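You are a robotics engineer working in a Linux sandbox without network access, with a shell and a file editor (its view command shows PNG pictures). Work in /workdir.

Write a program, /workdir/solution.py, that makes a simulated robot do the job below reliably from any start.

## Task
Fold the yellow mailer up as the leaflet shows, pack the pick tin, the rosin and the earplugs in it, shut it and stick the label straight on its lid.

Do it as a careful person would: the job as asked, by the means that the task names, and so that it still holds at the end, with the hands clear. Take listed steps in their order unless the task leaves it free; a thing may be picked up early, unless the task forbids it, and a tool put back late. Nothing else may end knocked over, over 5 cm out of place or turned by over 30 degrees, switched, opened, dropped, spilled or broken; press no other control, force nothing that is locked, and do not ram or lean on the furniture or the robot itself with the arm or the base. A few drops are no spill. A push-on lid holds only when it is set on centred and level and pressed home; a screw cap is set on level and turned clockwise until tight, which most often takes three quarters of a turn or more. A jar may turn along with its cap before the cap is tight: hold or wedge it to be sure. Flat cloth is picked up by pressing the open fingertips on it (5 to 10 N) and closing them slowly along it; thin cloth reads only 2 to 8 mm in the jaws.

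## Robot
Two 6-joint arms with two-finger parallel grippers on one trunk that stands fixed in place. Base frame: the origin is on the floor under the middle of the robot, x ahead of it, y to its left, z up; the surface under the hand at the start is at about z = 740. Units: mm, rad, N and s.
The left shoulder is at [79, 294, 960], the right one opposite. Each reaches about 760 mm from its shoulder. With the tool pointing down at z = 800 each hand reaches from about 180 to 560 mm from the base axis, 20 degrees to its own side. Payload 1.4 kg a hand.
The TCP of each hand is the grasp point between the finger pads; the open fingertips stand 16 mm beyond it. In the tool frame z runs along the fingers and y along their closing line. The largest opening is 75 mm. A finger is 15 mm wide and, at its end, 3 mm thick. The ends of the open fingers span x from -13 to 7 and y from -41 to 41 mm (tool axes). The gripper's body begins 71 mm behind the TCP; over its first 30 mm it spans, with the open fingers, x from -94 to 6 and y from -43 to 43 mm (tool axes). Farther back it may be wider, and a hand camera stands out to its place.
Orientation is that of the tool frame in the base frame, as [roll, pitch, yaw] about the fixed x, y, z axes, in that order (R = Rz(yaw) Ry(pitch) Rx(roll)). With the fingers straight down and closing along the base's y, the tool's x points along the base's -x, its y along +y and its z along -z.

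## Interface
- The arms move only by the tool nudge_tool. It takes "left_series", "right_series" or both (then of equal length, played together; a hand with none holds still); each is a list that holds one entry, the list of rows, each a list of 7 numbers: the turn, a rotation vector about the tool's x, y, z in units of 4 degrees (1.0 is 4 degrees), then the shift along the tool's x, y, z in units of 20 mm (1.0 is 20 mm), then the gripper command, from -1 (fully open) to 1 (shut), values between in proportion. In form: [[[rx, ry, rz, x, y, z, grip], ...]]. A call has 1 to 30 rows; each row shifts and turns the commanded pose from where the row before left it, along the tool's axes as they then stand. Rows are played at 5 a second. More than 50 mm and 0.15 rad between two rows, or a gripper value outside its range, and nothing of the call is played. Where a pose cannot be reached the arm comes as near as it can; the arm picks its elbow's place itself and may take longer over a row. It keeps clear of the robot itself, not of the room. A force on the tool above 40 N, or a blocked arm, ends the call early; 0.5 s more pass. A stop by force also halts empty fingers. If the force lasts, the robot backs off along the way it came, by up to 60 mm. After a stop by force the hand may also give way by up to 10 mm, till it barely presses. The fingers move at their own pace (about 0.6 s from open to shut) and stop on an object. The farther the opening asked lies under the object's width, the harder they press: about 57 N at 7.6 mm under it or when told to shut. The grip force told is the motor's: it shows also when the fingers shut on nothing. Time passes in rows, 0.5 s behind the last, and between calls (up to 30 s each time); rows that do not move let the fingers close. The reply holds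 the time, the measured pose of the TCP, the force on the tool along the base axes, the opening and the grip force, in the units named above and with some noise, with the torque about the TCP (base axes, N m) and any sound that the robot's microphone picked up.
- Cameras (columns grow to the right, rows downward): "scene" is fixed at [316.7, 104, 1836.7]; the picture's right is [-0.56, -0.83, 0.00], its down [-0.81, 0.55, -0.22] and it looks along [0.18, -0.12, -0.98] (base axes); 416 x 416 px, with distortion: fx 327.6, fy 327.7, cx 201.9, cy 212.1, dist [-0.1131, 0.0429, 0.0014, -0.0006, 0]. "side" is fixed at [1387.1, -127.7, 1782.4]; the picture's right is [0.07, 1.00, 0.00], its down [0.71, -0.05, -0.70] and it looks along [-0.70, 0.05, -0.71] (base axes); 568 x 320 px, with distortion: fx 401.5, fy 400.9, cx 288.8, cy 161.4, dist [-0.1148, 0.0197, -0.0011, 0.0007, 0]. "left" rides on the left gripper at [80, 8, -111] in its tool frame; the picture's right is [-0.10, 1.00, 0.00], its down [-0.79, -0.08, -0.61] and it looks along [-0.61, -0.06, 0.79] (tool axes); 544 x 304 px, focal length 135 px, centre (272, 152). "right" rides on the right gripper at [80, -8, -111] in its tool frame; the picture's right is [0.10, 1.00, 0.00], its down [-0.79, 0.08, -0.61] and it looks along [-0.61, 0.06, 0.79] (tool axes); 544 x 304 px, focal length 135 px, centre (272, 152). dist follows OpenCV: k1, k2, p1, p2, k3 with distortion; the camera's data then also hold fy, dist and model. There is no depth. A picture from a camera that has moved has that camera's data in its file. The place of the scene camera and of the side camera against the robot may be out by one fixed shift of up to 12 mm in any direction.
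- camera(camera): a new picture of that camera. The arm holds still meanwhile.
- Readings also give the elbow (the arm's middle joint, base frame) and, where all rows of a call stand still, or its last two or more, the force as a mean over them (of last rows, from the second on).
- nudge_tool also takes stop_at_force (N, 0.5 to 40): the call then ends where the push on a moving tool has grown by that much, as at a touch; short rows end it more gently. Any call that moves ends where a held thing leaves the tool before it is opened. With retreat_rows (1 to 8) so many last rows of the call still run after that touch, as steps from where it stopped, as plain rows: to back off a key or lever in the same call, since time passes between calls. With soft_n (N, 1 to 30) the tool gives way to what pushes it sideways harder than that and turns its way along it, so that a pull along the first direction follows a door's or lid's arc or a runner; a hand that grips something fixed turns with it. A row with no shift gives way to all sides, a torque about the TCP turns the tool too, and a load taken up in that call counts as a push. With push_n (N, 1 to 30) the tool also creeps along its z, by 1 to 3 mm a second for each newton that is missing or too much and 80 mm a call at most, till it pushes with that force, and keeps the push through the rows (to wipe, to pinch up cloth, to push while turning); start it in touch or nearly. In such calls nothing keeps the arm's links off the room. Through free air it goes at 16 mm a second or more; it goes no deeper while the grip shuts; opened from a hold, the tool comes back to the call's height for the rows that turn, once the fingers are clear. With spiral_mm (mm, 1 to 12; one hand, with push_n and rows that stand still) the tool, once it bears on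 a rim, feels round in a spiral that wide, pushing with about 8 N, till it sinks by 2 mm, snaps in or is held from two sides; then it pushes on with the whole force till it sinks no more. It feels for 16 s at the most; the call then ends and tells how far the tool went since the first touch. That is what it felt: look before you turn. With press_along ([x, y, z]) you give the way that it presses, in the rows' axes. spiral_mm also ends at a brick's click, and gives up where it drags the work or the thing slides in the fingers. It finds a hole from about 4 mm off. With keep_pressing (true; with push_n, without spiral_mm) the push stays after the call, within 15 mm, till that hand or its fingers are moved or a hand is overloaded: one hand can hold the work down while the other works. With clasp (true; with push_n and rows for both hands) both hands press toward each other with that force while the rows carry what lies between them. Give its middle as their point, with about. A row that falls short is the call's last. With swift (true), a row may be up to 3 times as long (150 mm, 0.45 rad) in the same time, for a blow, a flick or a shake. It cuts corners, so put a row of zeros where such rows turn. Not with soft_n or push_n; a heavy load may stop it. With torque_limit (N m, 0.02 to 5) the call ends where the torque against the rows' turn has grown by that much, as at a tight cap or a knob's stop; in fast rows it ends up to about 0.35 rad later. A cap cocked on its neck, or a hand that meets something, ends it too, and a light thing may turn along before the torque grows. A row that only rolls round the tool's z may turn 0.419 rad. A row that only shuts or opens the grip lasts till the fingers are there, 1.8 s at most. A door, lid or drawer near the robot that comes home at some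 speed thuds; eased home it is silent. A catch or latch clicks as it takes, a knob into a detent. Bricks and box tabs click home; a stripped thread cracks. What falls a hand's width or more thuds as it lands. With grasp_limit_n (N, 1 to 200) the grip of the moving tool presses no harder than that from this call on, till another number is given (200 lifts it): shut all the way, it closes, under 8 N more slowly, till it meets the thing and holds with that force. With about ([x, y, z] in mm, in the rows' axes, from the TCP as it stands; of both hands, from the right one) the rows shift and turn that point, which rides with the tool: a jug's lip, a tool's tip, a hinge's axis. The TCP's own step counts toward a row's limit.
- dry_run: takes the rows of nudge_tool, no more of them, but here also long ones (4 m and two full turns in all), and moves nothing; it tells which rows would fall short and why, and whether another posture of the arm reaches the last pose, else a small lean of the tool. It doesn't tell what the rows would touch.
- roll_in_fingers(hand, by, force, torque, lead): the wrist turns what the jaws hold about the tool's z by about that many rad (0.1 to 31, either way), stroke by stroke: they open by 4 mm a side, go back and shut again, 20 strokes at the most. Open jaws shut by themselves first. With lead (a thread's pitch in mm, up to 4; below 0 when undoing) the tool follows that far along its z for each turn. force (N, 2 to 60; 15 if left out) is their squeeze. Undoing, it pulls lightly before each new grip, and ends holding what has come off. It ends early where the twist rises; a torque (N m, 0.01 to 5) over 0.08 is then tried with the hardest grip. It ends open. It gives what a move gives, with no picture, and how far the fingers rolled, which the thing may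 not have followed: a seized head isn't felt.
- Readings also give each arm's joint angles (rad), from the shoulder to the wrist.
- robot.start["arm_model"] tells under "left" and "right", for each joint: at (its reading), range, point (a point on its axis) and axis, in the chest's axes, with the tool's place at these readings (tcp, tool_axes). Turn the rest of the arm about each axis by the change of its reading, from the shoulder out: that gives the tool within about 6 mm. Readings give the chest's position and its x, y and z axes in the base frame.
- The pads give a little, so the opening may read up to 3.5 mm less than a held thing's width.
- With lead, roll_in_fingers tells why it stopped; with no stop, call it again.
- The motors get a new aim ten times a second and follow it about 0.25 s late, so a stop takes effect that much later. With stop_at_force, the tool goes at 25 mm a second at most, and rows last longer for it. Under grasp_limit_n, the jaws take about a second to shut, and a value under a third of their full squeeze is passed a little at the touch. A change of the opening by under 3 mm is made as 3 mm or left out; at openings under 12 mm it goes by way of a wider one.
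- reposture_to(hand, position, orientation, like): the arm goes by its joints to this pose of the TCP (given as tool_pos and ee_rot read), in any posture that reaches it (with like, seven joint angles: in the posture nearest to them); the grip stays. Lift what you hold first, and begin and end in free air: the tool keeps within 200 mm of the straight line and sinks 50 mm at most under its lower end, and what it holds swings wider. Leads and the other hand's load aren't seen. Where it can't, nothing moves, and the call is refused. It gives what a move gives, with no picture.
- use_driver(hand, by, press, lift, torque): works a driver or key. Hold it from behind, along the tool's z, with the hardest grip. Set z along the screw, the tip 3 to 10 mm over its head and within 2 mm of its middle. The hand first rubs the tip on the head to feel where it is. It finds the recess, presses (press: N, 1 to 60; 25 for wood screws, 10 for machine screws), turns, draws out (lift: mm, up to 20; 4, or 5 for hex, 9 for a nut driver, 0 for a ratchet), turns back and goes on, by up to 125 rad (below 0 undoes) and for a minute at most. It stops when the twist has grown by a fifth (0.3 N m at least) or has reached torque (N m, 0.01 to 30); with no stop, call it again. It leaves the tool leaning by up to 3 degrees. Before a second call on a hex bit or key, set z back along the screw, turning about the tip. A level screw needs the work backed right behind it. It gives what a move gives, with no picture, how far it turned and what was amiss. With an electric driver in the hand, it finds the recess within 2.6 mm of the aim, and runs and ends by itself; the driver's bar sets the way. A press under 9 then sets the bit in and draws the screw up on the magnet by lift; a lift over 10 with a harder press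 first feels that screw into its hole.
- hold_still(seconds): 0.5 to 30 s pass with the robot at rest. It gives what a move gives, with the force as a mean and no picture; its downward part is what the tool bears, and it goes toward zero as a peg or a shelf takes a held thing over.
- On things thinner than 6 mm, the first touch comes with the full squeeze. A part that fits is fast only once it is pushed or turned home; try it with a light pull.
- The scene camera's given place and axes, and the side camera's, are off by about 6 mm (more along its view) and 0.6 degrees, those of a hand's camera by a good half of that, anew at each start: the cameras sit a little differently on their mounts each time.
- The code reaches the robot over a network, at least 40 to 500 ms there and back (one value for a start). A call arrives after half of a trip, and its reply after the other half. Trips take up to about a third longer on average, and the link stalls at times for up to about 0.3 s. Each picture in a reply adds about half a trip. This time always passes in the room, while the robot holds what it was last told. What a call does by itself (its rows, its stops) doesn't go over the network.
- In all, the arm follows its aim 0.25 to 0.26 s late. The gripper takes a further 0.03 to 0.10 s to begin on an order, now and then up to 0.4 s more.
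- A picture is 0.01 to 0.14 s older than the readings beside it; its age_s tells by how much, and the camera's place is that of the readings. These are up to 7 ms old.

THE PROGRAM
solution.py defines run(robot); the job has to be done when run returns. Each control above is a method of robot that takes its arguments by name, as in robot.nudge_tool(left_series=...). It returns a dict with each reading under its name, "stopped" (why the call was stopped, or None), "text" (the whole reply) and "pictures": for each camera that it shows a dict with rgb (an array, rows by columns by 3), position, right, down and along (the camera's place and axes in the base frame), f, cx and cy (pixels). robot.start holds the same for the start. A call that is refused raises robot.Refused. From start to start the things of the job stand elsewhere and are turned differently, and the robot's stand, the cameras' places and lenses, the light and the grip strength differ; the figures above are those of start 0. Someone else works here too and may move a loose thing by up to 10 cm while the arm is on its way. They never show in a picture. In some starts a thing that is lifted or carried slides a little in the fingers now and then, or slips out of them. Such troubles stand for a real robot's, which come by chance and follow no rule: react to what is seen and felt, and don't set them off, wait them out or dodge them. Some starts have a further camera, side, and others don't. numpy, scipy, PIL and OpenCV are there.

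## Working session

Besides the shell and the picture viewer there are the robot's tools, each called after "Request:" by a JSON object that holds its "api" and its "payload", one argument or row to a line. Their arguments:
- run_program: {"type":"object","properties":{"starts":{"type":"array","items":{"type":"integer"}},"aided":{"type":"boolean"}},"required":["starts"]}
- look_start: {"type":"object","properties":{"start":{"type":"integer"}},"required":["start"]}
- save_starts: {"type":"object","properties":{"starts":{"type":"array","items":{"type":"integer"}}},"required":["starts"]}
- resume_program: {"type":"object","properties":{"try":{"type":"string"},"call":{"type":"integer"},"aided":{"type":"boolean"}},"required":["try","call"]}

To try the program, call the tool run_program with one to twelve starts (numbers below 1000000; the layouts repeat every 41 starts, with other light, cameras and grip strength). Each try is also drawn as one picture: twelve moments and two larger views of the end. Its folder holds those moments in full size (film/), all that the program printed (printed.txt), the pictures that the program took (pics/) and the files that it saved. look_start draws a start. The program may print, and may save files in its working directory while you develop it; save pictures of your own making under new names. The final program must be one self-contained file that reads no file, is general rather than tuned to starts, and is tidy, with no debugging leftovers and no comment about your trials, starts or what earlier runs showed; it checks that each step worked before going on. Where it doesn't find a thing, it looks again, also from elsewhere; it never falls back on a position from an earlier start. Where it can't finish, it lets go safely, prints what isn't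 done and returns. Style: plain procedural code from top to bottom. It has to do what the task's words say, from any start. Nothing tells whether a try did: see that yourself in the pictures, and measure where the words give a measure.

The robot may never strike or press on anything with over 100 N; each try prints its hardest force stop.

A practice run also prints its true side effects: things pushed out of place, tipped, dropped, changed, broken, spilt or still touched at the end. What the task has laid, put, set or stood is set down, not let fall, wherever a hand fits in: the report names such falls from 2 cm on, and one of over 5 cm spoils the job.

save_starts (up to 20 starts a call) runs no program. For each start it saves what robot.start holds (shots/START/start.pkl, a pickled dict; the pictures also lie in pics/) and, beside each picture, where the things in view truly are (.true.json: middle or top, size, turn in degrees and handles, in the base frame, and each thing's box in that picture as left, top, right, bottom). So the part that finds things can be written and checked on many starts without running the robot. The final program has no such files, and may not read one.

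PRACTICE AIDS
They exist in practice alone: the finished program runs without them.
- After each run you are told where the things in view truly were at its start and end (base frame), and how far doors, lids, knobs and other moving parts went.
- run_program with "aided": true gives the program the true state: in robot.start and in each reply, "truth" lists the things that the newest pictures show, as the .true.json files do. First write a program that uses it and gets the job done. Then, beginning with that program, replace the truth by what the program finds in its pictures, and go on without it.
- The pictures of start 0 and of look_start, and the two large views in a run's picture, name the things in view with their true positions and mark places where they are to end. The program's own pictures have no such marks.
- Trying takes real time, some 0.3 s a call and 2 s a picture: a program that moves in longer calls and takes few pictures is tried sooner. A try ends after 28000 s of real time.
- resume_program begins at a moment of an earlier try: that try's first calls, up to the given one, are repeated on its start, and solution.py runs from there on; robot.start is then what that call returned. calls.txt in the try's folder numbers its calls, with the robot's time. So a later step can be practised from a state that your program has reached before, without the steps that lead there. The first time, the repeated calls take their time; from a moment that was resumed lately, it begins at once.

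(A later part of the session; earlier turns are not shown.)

```bash
cd /workdir; ls; wc -l src/*; cat solution.py
```

```text
__pycache__
a.txt
b.txt
build.py
cal1.pkl
cal1.py
cal2.py
cal3.py
cam.py
chk.py
dev.py
dev2.py
devlib.py
ed.py
fake.py
fake2.py
fit0.py
fk.sh
geo.py
hv.py
kin.py
lag.py
lib.py
maps.py
mont.py
o.sh
o2.py
ov.py
pics
reach.py
runs
shots
show.py
sim.py
solution.py
src
start0
t.py
t2.py
tk.py
tkv.py
top.py
tr.py
truth.py
v
zoom.py
  337 src/10_motion.py
  409 src/20_vision.py
  123 src/25_paths.py
   52 src/30_survey.py
   87 src/35_things.py
   61 src/38_observe.py
  415 src/40_fold.py
  109 src/50_pack.py
   84 src/60_lid.py
   55 src/70_label.py
   65 src/90_run.py
 1797 total
exec(open('/workdir/dev2.py').read())
run=full(cheat=False)
```

```bash
cd /workdir; cat src/10_motion.py src/20_vision.py
```

```text
"""Fold the mailer, pack it, shut it and label it.

Lengths are in mm, forces in N, angles of poses and creases in degrees.
"""
import contextlib
import itertools
import re
from collections import namedtuple
from types import SimpleNamespace

import cv2
import numpy as np
from scipy.ndimage import map_coordinates
from scipy.sparse.csgraph import dijkstra
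from scipy.spatial.distance import cdist
from scipy.spatial.transform import Rotation

HANDS = ('left', 'right')
SIDE = {'left': 1, 'right': -1}
OTHER = {'left': 'right', 'right': 'left'}
TABLE = 740.0
UP = np.array([0.0, 0.0, 1.0])

S = SimpleNamespace()  # the robot and all that is known so far


class Mishap(Exception):
    """A move did not go as planned; its step may be tried again."""


class GiveUp(Exception):
    """A step of the job cannot be done."""


# ---------------------------------------------------------------- geometry

def turn(axis, rad):
    x, y, z = axis
    k = np.array([[0, -z, y], [z, 0, -x], [-y, x, 0]])
    return np.eye(3) + np.sin(rad) * k + (1 - np.cos(rad)) * k @ k


def rot_x(deg):
    return turn((1, 0, 0), np.radians(deg))


def rot_y(deg):
    return turn((0, 1, 0), np.radians(deg))


def rot_z(deg):
    return turn((0, 0, 1), np.radians(deg))


def from_vector(vector):
    size = np.linalg.norm(vector)
    return turn(vector / size, size) if size > 1e-12 else np.eye(3)


def to_vector(rot):
    return Rotation.from_matrix(rot).as_rotvec()


def vec(*values):
    return np.array(values, float)


def unit(vector):
    return vector / np.linalg.norm(vector, axis=-1, keepdims=True).clip(1e-9)


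def limited(vector, size):
    return unit(vector) * min(np.linalg.norm(vector), size)


def cos(deg):
    return np.cos(np.radians(deg))


def sin(deg):
    return np.sin(np.radians(deg))


def wrap(deg, period=360):
    return (deg + period / 2) % period - period / 2


def tool(yaw=0, tilt=0, roll=0, spin=0):
    """Tool pointing down, its fingers tilted ahead and rolled to the left, all turned by yaw."""
    return rot_z(yaw) @ rot_x(roll) @ rot_y(-tilt) @ np.diag([-1.0, 1, -1]) @ rot_z(spin)


# ---------------------------------------------------------------- arms

JOINTS = [0, 1, 3, 4, 5, 6]                         # the readings that belong to real joints
STIFFNESS = vec(80, 80, 80, 10, 10, 10)             # N m / rad
STICTION = vec(4.5, 14, 11, 7, 7.5, 7) / 1000       # rad by which a joint trails its aim
TIP = vec(0, 0, 14)                                 # end of the shut fingers in the tool frame
EYE, GAZE = vec(80, 0, -111), vec(-0.61, 0, 0.79)   # place and axis of the hand's camera in the tool frame
OPEN, SHUT = 75, 0
SLACK = 15                                          # degrees that the tool may be off where a joint is at its end
POSTURES = vec(0.5, 0.7, 1.4, 0.7, 1.57, 1.2), vec(0.5, 0.7, 1.4, 0.7, 1.57, -1.2)

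Way = namedtuple('Way', 'point rot force tip jaws', defaults=((0, 0, 0), TIP, None))
Box = namedtuple('Box', 'middle yaw size')
STAND = Box(vec(0, 0, 825), 0, (320, 900, 50))      # the plate that carries the arms


def read_arm(hand):
    model = S.reading['arm_model'][hand]
    chest = np.array(S.reading['chest position'])
    return SimpleNamespace(
        at=np.array(model['at'])[JOINTS], limits=np.array(model['range'])[JOINTS],
        points=np.array(model['point'])[JOINTS] + chest, axes=unit(np.array(model['axis'])[JOINTS]),
        tcp=np.array(model['tcp']) + chest, rot=Rotation.from_matrix(np.array(model['tool_axes']).T).as_matrix(),
        aim=read_pose(hand), offset=np.zeros(6), mount=np.zeros(6), opening=OPEN, load=[], holding=None)


def forward(hand, q):
    """Place, orientation and Jacobian of the TCP."""
    arm = S.arm[hand]
    rot, shift, points, axes = np.eye(3), np.zeros(3), [], []
    for point, axis, angle in zip(arm.points, arm.axes, q - arm.at):
        points.append(rot @ point + shift)
        axes.append(rot @ axis)
        rot = rot @ turn(axis, angle)
        shift = points[-1] - rot @ point
    tcp = rot @ arm.tcp + shift
    return tcp, rot @ arm.rot, np.vstack([np.cross(axes, tcp - points).T, np.transpose(axes)])


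def joint_range(hand):
    arm = S.arm[hand]
    return (arm.limits + arm.offset[:, None] + [0.03, -0.03]).T


def clear_of_stand(way):
    """The way with the tool leaning ahead as far as its camera needs to keep off the robot's stand."""
    lever = way.rot @ (EYE - way.tip)
    eye = way.point + lever
    lack = STAND.size[0] / 2 + 47 - max(0, eye[2] - 885) - eye[0]
    return way._replace(rot=rot_y(np.degrees(max(lack, 0) / max(lever[2], 60))) @ way.rot)


def joints_for(hand, way, near=None, slack=SLACK):
    """Joint angles that put the tip at its point, with the tool turned as asked or at most slack degrees
    otherwise; None where there are none."""
    low, high = joint_range(hand)
    way, best = clear_of_stand(way), (slack, None)
    for q in (S.arm[hand].goal if near is None else near, *POSTURES):
        for count in range(40):
            tcp, rot, jacobian = forward(hand, q)
            miss, twist = way.point - tcp - rot @ way.tip, to_vector(way.rot @ rot.T)
            weight, damping = (200, 25) if count < 8 else (25, 500)
            jacobian = np.vstack([jacobian[:3] + np.cross(jacobian[3:].T, rot @ way.tip).T, weight * jacobian[3:]])
            for _ in range(2):
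                change = np.linalg.solve(jacobian.T @ jacobian + damping * np.eye(6),
                                         jacobian.T @ np.r_[miss, weight * twist])
                jacobian[:, ((q <= low) & (change < 0)) | ((q >= high) & (change > 0))] = 0
            if np.abs(change).max() < 2e-4 and (count > 8 or np.linalg.norm(twist) < 1e-3):
                break
            q = np.clip(q + change * min(1, 0.4 / np.abs(change).max()), low, high)
        askew = np.degrees(np.linalg.norm(twist))
        if np.linalg.norm(miss) < 1.5 and askew < best[0]:
            best = askew, q
            if near is not None or askew < 1:
                break
    return best[1]


def read_joints(hand):
    return np.array(S.reading[hand + '_joint angles'])[JOINTS]


def read_pose(hand):
    return (np.array(S.reading[hand + '_tool_pos']),
            Rotation.from_euler('xyz', S.reading[hand + '_ee_rot']).as_matrix())


def where(hand, tip=TIP):
    """Where a point of the tool really is, and how the tool is turned."""
    tcp, rot, _ = forward(hand, read_joints(hand) + S.arm[hand].offset)
    return Way(tcp + rot @ tip, rot, tip=tip)


def felt(hand):
    return np.array(S.reading.get(hand + '_mean force', S.reading[hand + '_contact_force']))


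def opening(hand):
    return S.reading[hand + '_opening']


def take_over(hand):
    """Plan on from where the arm has come to rest."""
    arm = S.arm[hand]
    arm.goal, arm.force, arm.drift = read_joints(hand) + arm.offset, np.zeros(3), np.zeros(6)


def motor_aim(hand, motors):
    arm = S.arm[hand]
    return *forward(hand, np.clip(motors, *(arm.limits + [0.005, -0.005]).T))[:2], arm.opening


def aim_for(hand, q, force, tip):
    """The pose to command so that the soft arm rests at q while its tip pushes with this force."""
    arm = S.arm[hand]
    arm.drift = np.clip(arm.drift + (q - arm.goal) / 0.004, -1, 1)
    arm.goal, arm.force = q, force
    _, rot, jacobian = forward(hand, q)
    torque = (jacobian[:3].T @ force + jacobian[3:].T @ np.cross(rot @ tip, force)) / 1000
    motors = q - arm.offset + torque / STIFFNESS + arm.drift * STICTION
    return motor_aim(hand, motors)


def plan(hand, ways, step):
    """Aims that lead the tip along straight lines through these ways."""
    arm, aims = S.arm[hand], []
    for way in ways:
        arm.opening = arm.opening if way.jaws is None else way.jaws
        tcp, rot, _ = forward(hand, arm.goal)
        point, force, swing = tcp + rot @ way.tip, arm.force, to_vector(rot.T @ way.rot)
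        rows = np.linalg.norm([way.point - point, swing, way.force - force], axis=1) / (step, 0.1, 4)
        rows = max(1, int(np.ceil(rows.max() - 0.02)))
        for share in np.arange(1, rows + 1) / rows:
            between = Way(point + share * (way.point - point), rot @ from_vector(share * swing), tip=way.tip)
            q = joints_for(hand, between, arm.goal)
            if q is None or np.abs(q - arm.goal).max() > 0.7:
                take_over(hand)
                raise Mishap(f'the {hand} hand cannot reach {np.round(between.point)}')
            aims.append(aim_for(hand, q, force + share * (way.force - force), way.tip))
    return aims


def in_steps(hand, aims):
    """These aims, with more in between where a row cannot go that far."""
    steps, (start, facing) = [], S.arm[hand].aim
    for tcp, rot, jaws in aims:
        swing = to_vector(facing.T @ rot)
        parts = int(max(np.linalg.norm(tcp - start) / 49, np.linalg.norm(swing) / 0.147)) + 1
        steps += [(start + share * (tcp - start), facing @ from_vector(share * swing), jaws)
                  for share in np.arange(1, parts + 1) / parts]
        start, facing = tcp, rot
    return steps


def row_to(hand, tcp, rot, jaws):
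    (start, facing), S.arm[hand].aim = S.arm[hand].aim, (tcp, rot)
    return [*(np.degrees(to_vector(facing.T @ rot)) / 4).tolist(), *(facing.T @ (tcp - start) / 20).tolist(),
            float(1 - 2 * jaws / OPEN)]


def play(aims, rest=0, **options):
    """Play the aims of one or both hands. Any stop takes the aims of both hands away,
    so a hand that holds something down is given its own back."""
    moving, trouble = list(aims), None
    while any(aims.values()) or rest:
        aims = {hand: in_steps(hand, aims[hand]) for hand in aims}
        count, rest = max(map(len, aims.values())) + rest, 0
        for hand, steps in aims.items():
            steps += (steps[-1:] or [(*S.arm[hand].aim, S.arm[hand].opening)]) * (count - len(steps))
        S.reading = S.robot.nudge_tool(**options, **{hand + '_series': [[row_to(hand, *aim) for aim in steps[:30]]]
                                                     for hand, steps in aims.items()})
        S.clicks += S.reading['text'].count('click')
        stop = S.reading['stopped']
        lost = re.search(r'row (\d+).*held thing left', stop or '')
        aims = {hand: steps[int(lost[1]) - 1 if lost else 30:] for hand, steps in aims.items()}
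        if stop:
            for hand in HANDS:
                aims.setdefault(hand, [] if trouble else [(*S.arm[hand].aim, S.arm[hand].opening)])
                S.arm[hand].aim = read_pose(hand)
        if not lost and (stop or 'out of reach' in S.reading['text']):
            for hand in HANDS if trouble else moving:
                S.arm[hand].aim = read_pose(hand)
                take_over(hand)
            aims = {hand: aims[hand] for hand in aims if not trouble and hand not in moving}
            trouble, options = stop or 'a pose was out of reach', {}
    if trouble:
        raise Mishap(trouble)


def move(hand, *ways, step=30, rest=0, jaws=None, **options):
    """Lead the tip along straight lines, by step mm a row."""
    if jaws is not None:
        S.arm[hand].opening = jaws
    play({hand: plan(hand, ways, step)}, rest, **options)


def plan_swing(hand, ways):
    """Aims that turn all joints evenly from way to way."""
    arm, aims = S.arm[hand], []
    for way in ways:
        start, end = arm.goal, joints_for(hand, way)
        if end is None:
            take_over(hand)
            raise Mishap(f'the {hand} hand cannot reach {np.round(way.point)}')
        rows = int(np.linalg.norm((end - start) * vec(1.3, 1, 1, 1, 1, 1)) / 0.12) + 1
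        aims += [aim_for(hand, start + (end - start) * row / rows, np.zeros(3), TIP) for row in range(1, rows + 1)]
    return aims


def swing(hand, *ways, rest=0, jaws=None):
    """Go through free air."""
    if jaws is not None:
        S.arm[hand].opening = jaws
    play({hand: plan_swing(hand, ways)}, rest)


def settle(hand, within=1.5):
    """Take up what the joints' friction has left of the last move."""
    arm = S.arm[hand]
    for _ in range(3):
        miss = arm.goal - arm.offset - read_joints(hand)
        if np.linalg.norm(forward(hand, arm.goal)[0] - where(hand, np.zeros(3)).point) < within:
            return
        off = np.abs(miss) > 0.002
        onward = arm.drift * miss > 0
        drift = np.where(onward, arm.drift + miss / STICTION, 0.9 * np.sign(miss))
        arm.drift = np.where(off, drift, 0).clip(-2.5, 2.5)
        play({hand: [motor_aim(hand, arm.goal - arm.offset + arm.drift * STICTION)]}, rest=1)


def set_jaws(hand, width, rest=3, **options):
    S.arm[hand].opening = width
    play({hand: []}, rest, **options)


def wait(seconds):
    S.reading = S.robot.hold_still(seconds=seconds)


def begin(robot):
    S.robot, S.reading = robot, robot.start
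    S.arm = {hand: read_arm(hand) for hand in HANDS}
    S.things, S.clicks, S.latched = {'stand': STAND}, 0, []
    for hand in HANDS:
        take_over(hand)


# ---------------------------------------------------------------- the mailer
# Its frame: origin on the table under the middle of the bottom, x toward the lid, y to the left.

CARD = 3.0
DEPTH, WIDTH, HEIGHT = 59.0, 103.4, 74.0    # from the middle to the bottom's creases; height of a wall
LID = 115.6                                 # from the lid's crease to that of the tuck flap

Panel = namedtuple('Panel', 'parent crease outward outline')


def mirrored(half):
    return half + [(x, -y) for x, y in reversed(half)]


def cut_blank():
    """The panels of the flat blank, each after the one that it hangs on."""
    panels = {
        'bottom': Panel(None, None, None, mirrored([(-DEPTH, WIDTH), (DEPTH, WIDTH)])),
        'front': Panel('bottom', (-DEPTH, 0), (-1, 0), mirrored([(-132.5, 11), (-132.5, 100), (-DEPTH, 100)])),
        'back': Panel('bottom', (DEPTH, 0), (1, 0), mirrored([(DEPTH, 100), (132.7, 100)])),
        'lid': Panel('back', (132.7, 0), (1, 0), mirrored([(132.7, 92), (248.3, 92)])),
        'tuck': Panel('lid', (248.3, 0), (1, 0), mirrored([(248.3, 87), (296, 87), (310, 81), (315, 68)]))}
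    ear = [(62, 100), (62, 151), (66, 155), (115, 155), (128.5, 131), (131, 100)]
    wing = [(137, 92), (139.5, 108), (149, 125), (165, 142), (184, 156), (219, 156), (241, 92)]
    for hand, side in SIDE.items():
        for name, parent, outline in (
                ('front ear', 'front', [(-x, y) for x, y in ear]), ('back ear', 'back', ear), ('wing', 'lid', wing),
                ('outer', 'bottom', [(-60, WIDTH), (-60, 177.4), (60, 177.4), (60, WIDTH)]),
                ('rim', hand + ' outer', [(-58, 177.4), (-58, 184.1), (58, 184.1), (58, 177.4)]),
                ('inner', hand + ' rim', [(-56, 184.1), (-53.5, 257), (53.5, 257), (56, 184.1)])):
            outline = [(x, side * y) for x, y in outline]
            panels[f'{hand} {name}'] = Panel(parent, (0, outline[0][1]), (0, side), outline)
    return panels


PANELS = cut_blank()
CREASES = list(PANELS)[1:]
SWINGS = {'inner': (0, 181), 'wing': (-24, 111), 'tuck': (0, 151)}     # others swing from 0 to 110
< truncated lines 378-470 >
...entres[0], radii + 3):
            sight = centre - view.place
            if sight @ view.axes[:, 2] > radius + 10:
                across = radius * unit(np.cross(sight, view.axes[:, 1] + 0.01))
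                ring = [centre + turn(unit(sight), angle) @ across for angle in np.arange(0, 6.2, 0.7)]
                cv2.fillConvexPoly(mask, project(view, np.array(ring)).astype(np.int32), 1)
    return mask > 0


def camera_pose(view, offset, mount):
    tcp, rot, _ = forward(view.camera, view.joints + offset)
    return tcp + rot @ (view.seat[0] + mount[:3]), rot @ from_vector(mount[3:]) @ view.seat[1]


def snap(camera):
    return develop(camera, S.robot.camera(camera=camera)['pictures'][camera])


def project(view, points, pose=None):
    place, axes = pose or (view.place, view.axes)
    local = (points - place) @ axes
    flat = local[..., :2] / np.maximum(local[..., 2:], 1e-3)
    if view.lens is not None:
        square = np.minimum((flat ** 2).sum(axis=-1, keepdims=True), 1.5)
        flat = flat * (1 + view.lens[0] * square + view.lens[1] * square ** 2)
    return (flat * view.focus + view.centre).clip(-5000, 5000)


def sample(image, pixels):
    return map_coordinates(image, [pixels[..., 1], pixels[..., 0]], output=np.float32, order=1, cval=np.nan)


def peak(strength, steps, reach):
    """For each line of samples, where its strongest edge lies, and how strong it is."""
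    best = (strength / (1 + (steps / reach) ** 2)).argmax(axis=1)
    weight = strength ** 2 * (np.abs(np.arange(len(steps)) - best[:, None]) <= 2)
    return (weight * steps).sum(axis=1) / (weight.sum(axis=1) + 1e-9), strength[np.arange(len(best)), best]


def least_squares(residual, start, spread, scale, rounds=4):
    """Robust fit of parameters that are known to lie near zero by about spread; also gives their doubt."""
    values = start
    for _ in range(rounds):
        miss = residual(values)
        slope = np.array([residual(values + step) - miss for step in np.diag(spread * 1e-3)]).T * 1e3
        weight = 1 / (1 + (miss / scale) ** 2) / scale ** 2
        normal = slope.T @ (slope * weight[:, None]) + np.eye(len(values))
        values = values - spread * np.linalg.solve(normal, slope.T @ (weight * miss) + values / spread)
    return values, spread * np.sqrt(np.diag(np.linalg.inv(normal)))


def outline_in(view, mailer, pose=None):
    """The mailer's visible edge points: their numbers, places in the blank, pixels, outward directions
    in the picture, and whether more card lies behind them."""
    place, axes = pose or (view.place, view.axes)
    middle = placed(mailer, EDGE_PANEL, EDGE_POINT)
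    out, up = (placed(mailer, EDGE_PANEL, EDGE_POINT + way) - middle for way in (EDGE_NORMAL, UP))
    along = np.cross(out, up)
    across = unit(np.cross(along, middle - place))
    across *= np.sign((across * out).sum(axis=1))[:, None]
    lift = np.sign(((place - middle) * up).sum(axis=1))[:, None] * CARD / 2
    points = middle + up * lift
    pixels = project(view, points, pose)
    tangent = unit(project(view, points + along, pose) - pixels)
    normal = project(view, points + across, pose) - pixels
    normal = unit(normal - tangent * (normal * tangent).sum(axis=1)[:, None])
    distance = np.linalg.norm(points - place, axis=1)
    hidden = (card_hits(mailer, place, points) < 1 - 6 / distance).any(axis=0)
    beyond = card_hits(mailer, place, points + across * (2 + distance[:, None] / 100))
    rots, shifts = (np.array(part)[beyond.argmin(axis=0)] for part in zip(*unfold(mailer).values()))
    backed = np.isfinite(beyond.min(axis=0))
    joined = backed & (np.abs(((points - shifts) * rots[:, :, 2]).sum(axis=1)) < 10)
    keep = ~hidden & ~joined & ((points - place) @ axes[:, 2] > 20) & (sample(view.free, pixels) > 0.5)
    return EDGE_PANEL[keep], (EDGE_POINT + UP * lift)[keep], pixels[keep], normal[keep], backed[keep]


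def match_outline(view, mailer, reach, pose=None):
    """Find the mailer's edges within reach pixels of where they are expected: the silhouette by the end of
    the yellow and, from near by, edges in front of more card by the change of shade."""
    numbers, points, pixels, normals, backed = outline_in(view, mailer, pose)
    steps = np.arange(-reach - 2, reach + 3.1, 0.5)
    lines = pixels[:, None] + normals[:, None] * steps[:, None]
    chroma, bright = sample(view.chroma, lines), sample(view.bright, lines)
    yellow = sample(view.yellow, lines) > 0.5
    border = yellow[:, :-10] & ~yellow[:, 10:] & (sample(view.free, lines) > 0.5)[:, 7:-3]
    fall = np.nan_to_num(chroma[:, 3:-7] - chroma[:, 5:-5]).clip(0)
    shade = np.nan_to_num(np.abs(bright[:, 3:-7] - bright[:, 5:-5])) * (reach < 5)
    shift, strength = peak(np.where(backed[:, None], shade * (yellow[:, :-10] & yellow[:, 10:]), fall * border),
                           steps[4:-6], reach)
    good = strength > 8
    return numbers[good], points[good], (pixels + normals * shift[:, None])[good], normals[good]


def fit_camera(view, mailer):
    """Where the camera must be for its picture to show this mailer; None if it does not."""
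    def moved(change):
        return view.place + change[:3], from_vector(change[3:]) @ view.axes

    def residual(change):
        return ((project(view, points, moved(change)) - pixels) * normals).sum(axis=1)

    change = np.zeros(6)
    for reach in (20, 12, 7, 4, 2.5):
        numbers, points, pixels, normals = match_outline(view, mailer, reach, moved(change))
        if len(points) < 50:
            return None
        points = placed(mailer, numbers, points)
        change, _ = least_squares(residual, change, vec(30, 30, 30, 0.1, 0.1, 0.1), reach / 4)
    return moved(change) if np.median(np.abs(residual(change))) < 0.6 else None


def top_view(view, image, height, step):
    """An image laid out on the plane at this height: rows along x from 0, columns along y from -700."""
    x, y = np.meshgrid(np.arange(0, 900, step), np.arange(-700, 700, step), indexing='ij')
    return sample(image, project(view, np.dstack([x, y, np.full(x.shape, height)])))


def best_place(votes, step, outlines, yaws, border):
    """Where in a top view a shape has most votes for it and most against in the border around it.
    outlines gives its polygons for a yaw. Gives the score, up to 1, and x, y and yaw."""
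    best = (-1, 0, 0, 0)
    for yaw in yaws:
        polygons = outlines(yaw)
        half = int((max(np.abs(polygon).max() for polygon in polygons) + border) / step) + 2
        shape = np.zeros((2 * half + 1, 2 * half + 1), np.float32)
        for polygon in polygons:
            cv2.fillPoly(shape, [np.round(polygon[:, 1::-1] / step + half).astype(np.int32)], 1)
        pattern = 2 * shape - cv2.dilate(shape, np.ones((2 * border // step + 1,) * 2))
        padded = cv2.copyMakeBorder(votes.astype(np.float32), half, half, half, half, cv2.BORDER_CONSTANT)
        _, score, _, (column, row) = cv2.minMaxLoc(cv2.matchTemplate(padded, pattern, cv2.TM_CCORR))
        best = max(best, (score / np.abs(pattern).sum(), row * step, column * step - 700, yaw))
    return best


def find_blank(views):
    """The rough place of the flat blank, and how well it fits there."""
    def outlines(yaw):
        return [np.array(panel.outline) @ rot_z(yaw)[:2, :2].T for panel in PANELS.values()]

    votes = sum(np.nan_to_num(top_view(view, view.votes, TABLE, 5)) for view in views)
    score, *place = best_place(np.sign(votes), 5, outlines, range(-180, 180, 3), 25)
    return score, flat_mailer(*place)


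def fit_arms(views, mailer):
    """Find the joints' zero errors and the cameras' seats from views of the flat blank.
    Gives the blank's place and the share of the views that agree."""
    def residual(values):
        shift, misses = vec(*values[24:26], 0), []
        for view, (place, axes) in seen:
            own = values[:12] if view.camera == 'left' else values[12:24]
            model, facing = camera_pose(view, own[:6], own[6:])
            place, axes = middle + shift + rot_z(values[26]) @ (place - middle), rot_z(values[26]) @ axes
            misses += [place - model + 170 * (axes - facing)[:, 2], 250 * to_vector(axes @ facing.T)]
        return np.concatenate(misses)

    middle = vec(mailer['x'], mailer['y'], 0)
    seen = [(view, pose) for view in views if (pose := fit_camera(view, mailer))]
    if min(sum(view.camera == hand for view, _ in seen) for hand in HANDS) < 4:
        return mailer, 0
    own = [0.02, 0.015, 0.015, 0.03, 0.03, 0.03, 2, 2, 2, 0.007, 0.007, 0.007]
    values, spread = np.zeros(27), vec(*own, *own, 30, 30, 5)
    for scale in (20, 5, 1.5):
        values, _ = least_squares(residual, values, spread, scale, rounds=2)
    for hand, own in zip(HANDS, (values[:12], values[12:24])):
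        S.arm[hand].goal = S.arm[hand].goal + own[:6] - S.arm[hand].offset
        S.arm[hand].offset, S.arm[hand].mount = own[:6], own[6:]
    agree = np.mean(np.abs(residual(values)).reshape(-1, 6).max(axis=1) < 6)
    return flat_mailer(*(vec(mailer['x'], mailer['y'], mailer['yaw']) + values[24:])), agree


def search_place(views, mailer):
    """The mailer moved to where its silhouette has most yellow inside and least outside."""
    start = best = vec(mailer['x'], mailer['y'], mailer['yaw'])
    for step, count in ((20, 6), (6, 3)):
        mailer = {**mailer, **dict(zip(('x', 'y', 'yaw'), best))}
        shifts, turns = np.arange(-count, count + 1) * step, np.arange(-count, count + 1) * step / 4
        places = best + np.array(list(itertools.product(shifts, shifts, turns)))
        scores = -np.linalg.norm((places - start) * (1, 1, 3), axis=1) / 3000
        for view in views:
            numbers, points, _, normals, backed = (part[::3] for part in outline_in(view, mailer))
            local = placed({**mailer, 'x': 0, 'y': 0, 'yaw': 0}, numbers, points)
            points = np.tile([local @ rot_z(best[2] + angle).T for angle in turns], (len(shifts) ** 2, 1, 1))
            pixels = project(view, points + (places * (1, 1, 0))[:, None])
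            votes = np.pad(cv2.GaussianBlur(view.votes, (0, 0), step / 5), 1)
            for side in (-1, 1):
                at = (pixels + side * step / 3 * normals + 1.5).astype(int).clip(0, np.array(votes.shape[::-1]) - 1)
                scores += votes[at[..., 1], at[..., 0]] @ np.where(backed, 0.5, -side) / 400
        best = places[scores.argmax()]
    return {**mailer, **dict(zip(('x', 'y', 'yaw'), best))}


def misfits(view, states):
    """For each state of the mailer, how many pixels do not fit it: yellow ones beside the card, others
    on it, and ones of another shade than the rest of their panel. Only where the states differ is looked."""
    points = np.array([placed(state, EDGE_PANEL, EDGE_POINT) for state in states])
    moving = np.ptp(points, axis=0).max(axis=1) > 1
    region = np.zeros(view.bright.shape, np.uint8)
    cv2.fillConvexPoly(region, cv2.convexHull(project(view, points[:, moving]).reshape(-1, 2).astype(np.int32)), 1)
    rows, columns = np.nonzero(cv2.dilate(region, np.ones((9, 9))) & view.free & (view.bright > 30))
    stride = len(rows) // 1200 + 1
    rows, columns = rows[::stride], columns[::stride]
    rays = np.column_stack([(np.column_stack([columns, rows]) - view.centre) / view.focus, np.ones(len(rows))])
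    yellow, shade, counts = view.yellow[rows, columns], np.log(view.bright[rows, columns]), []
    for state in states:
        hits = card_hits(state, view.place, view.place + rays @ view.axes.T)
        panels = np.where(np.isfinite(hits.min(axis=0)), hits.argmin(axis=0), -1)
        counts.append(np.sum((panels >= 0) != yellow, dtype=float))
        for panel in np.unique(panels[yellow & (panels >= 0)]):
            own = shade[yellow & (panels == panel)]
            counts[-1] += (np.abs(own - np.median(own)) / 0.3).clip(0, 1).sum()
    return stride * np.array(counts)


def bent(mailer, name, angle):
    """The mailer with a crease at this angle. An inner wall shares a sharp bend with its rim."""
    if name.endswith('inner'):
        rim = 0.69 * max(0, angle - 50)
        return {**mailer, name: angle - rim, name.replace('inner', 'rim'): rim}
    return {**mailer, name: angle}


def search_creases(views, mailer, names):
    """The mailer with these creases at the angles that fit the views best."""
    for name in names:
        states = [bent(mailer, name, angle) for angle in range(*SWINGS.get(name.split()[-1], (0, 111)), 6)]
        if name.endswith('outer'):
            states = [bent(state, name.replace('outer', 'inner'), angle)
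                      for state in states[:17:2] for angle in range(0, 181, 20)]
        costs = sum(misfits(view, [mailer] + states) for view in views)
        mailer = states[costs[1:].argmin()] if costs[1:].min() < costs[0] - 20 else mailer
    return mailer


def refine(views, mailer, creases):
    """Fit the mailer's place and these creases to the edges in the views; each camera may be a little askew."""
    def changed(values):
        return {**mailer, **{name: mailer[name] + value for name, value in zip(names, values)}}

    def poses(values):
        askew = values[len(names):].reshape(-1, 3)
        return [(view.place, from_vector(vector) @ view.axes) for view, vector in zip(views, askew)]

    def residual(values):
        return np.concatenate([
            ((project(view, placed(changed(values), numbers, points), pose) - pixels) * normals).sum(axis=1)
            for view, pose, (numbers, points, pixels, normals) in zip(views, poses(values), matches)])

    names = ['x', 'y', 'yaw', *creases]
    spread = vec(8, 8, 3, *[4] * len(creases), *[0.001] * 3 * len(views))
    values = np.zeros(len(spread))
    for reach in (8, 4, 2.5):
        matches = [match_outline(view, changed(values), reach, pose) for view, pose in zip(views, poses(values))]
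        values, _ = least_squares(residual, values, spread, max(1, reach / 3), rounds=2)
    return changed(values)


def agreement(views, mailer):
    """The share of the mailer's silhouette that is seen where it should be."""
    seen = expected = 0
    for view in views:
        _, _, pixels, normals, backed = outline_in(view, mailer)
        inside, outside = (sample(view.votes, pixels + side * 3 * normals) for side in (-1, 1))
        seen, expected = seen + np.sum(~backed & (inside > 0) & (outside <= 0)), expected + np.sum(~backed)
    return seen / (expected + 20)


def track(views, mailer, changed):
    """The mailer as the views show it. changed names the creases that may be far from what is expected."""
    mailer = refine(views, search_place(views, mailer), ())
    for _ in range(3):
        before, mailer = mailer, search_creases(views, mailer, changed)
        if mailer is before:
            break
        mailer = refine(views, search_place(views, mailer), ())
    loose = [name for name in (*changed, 'front', 'back') if abs(mailer[name]) > 10] + ['lid'] * int(mailer['back'] > 30)
    return refine(views, mailer, list(dict.fromkeys(loose)))
```

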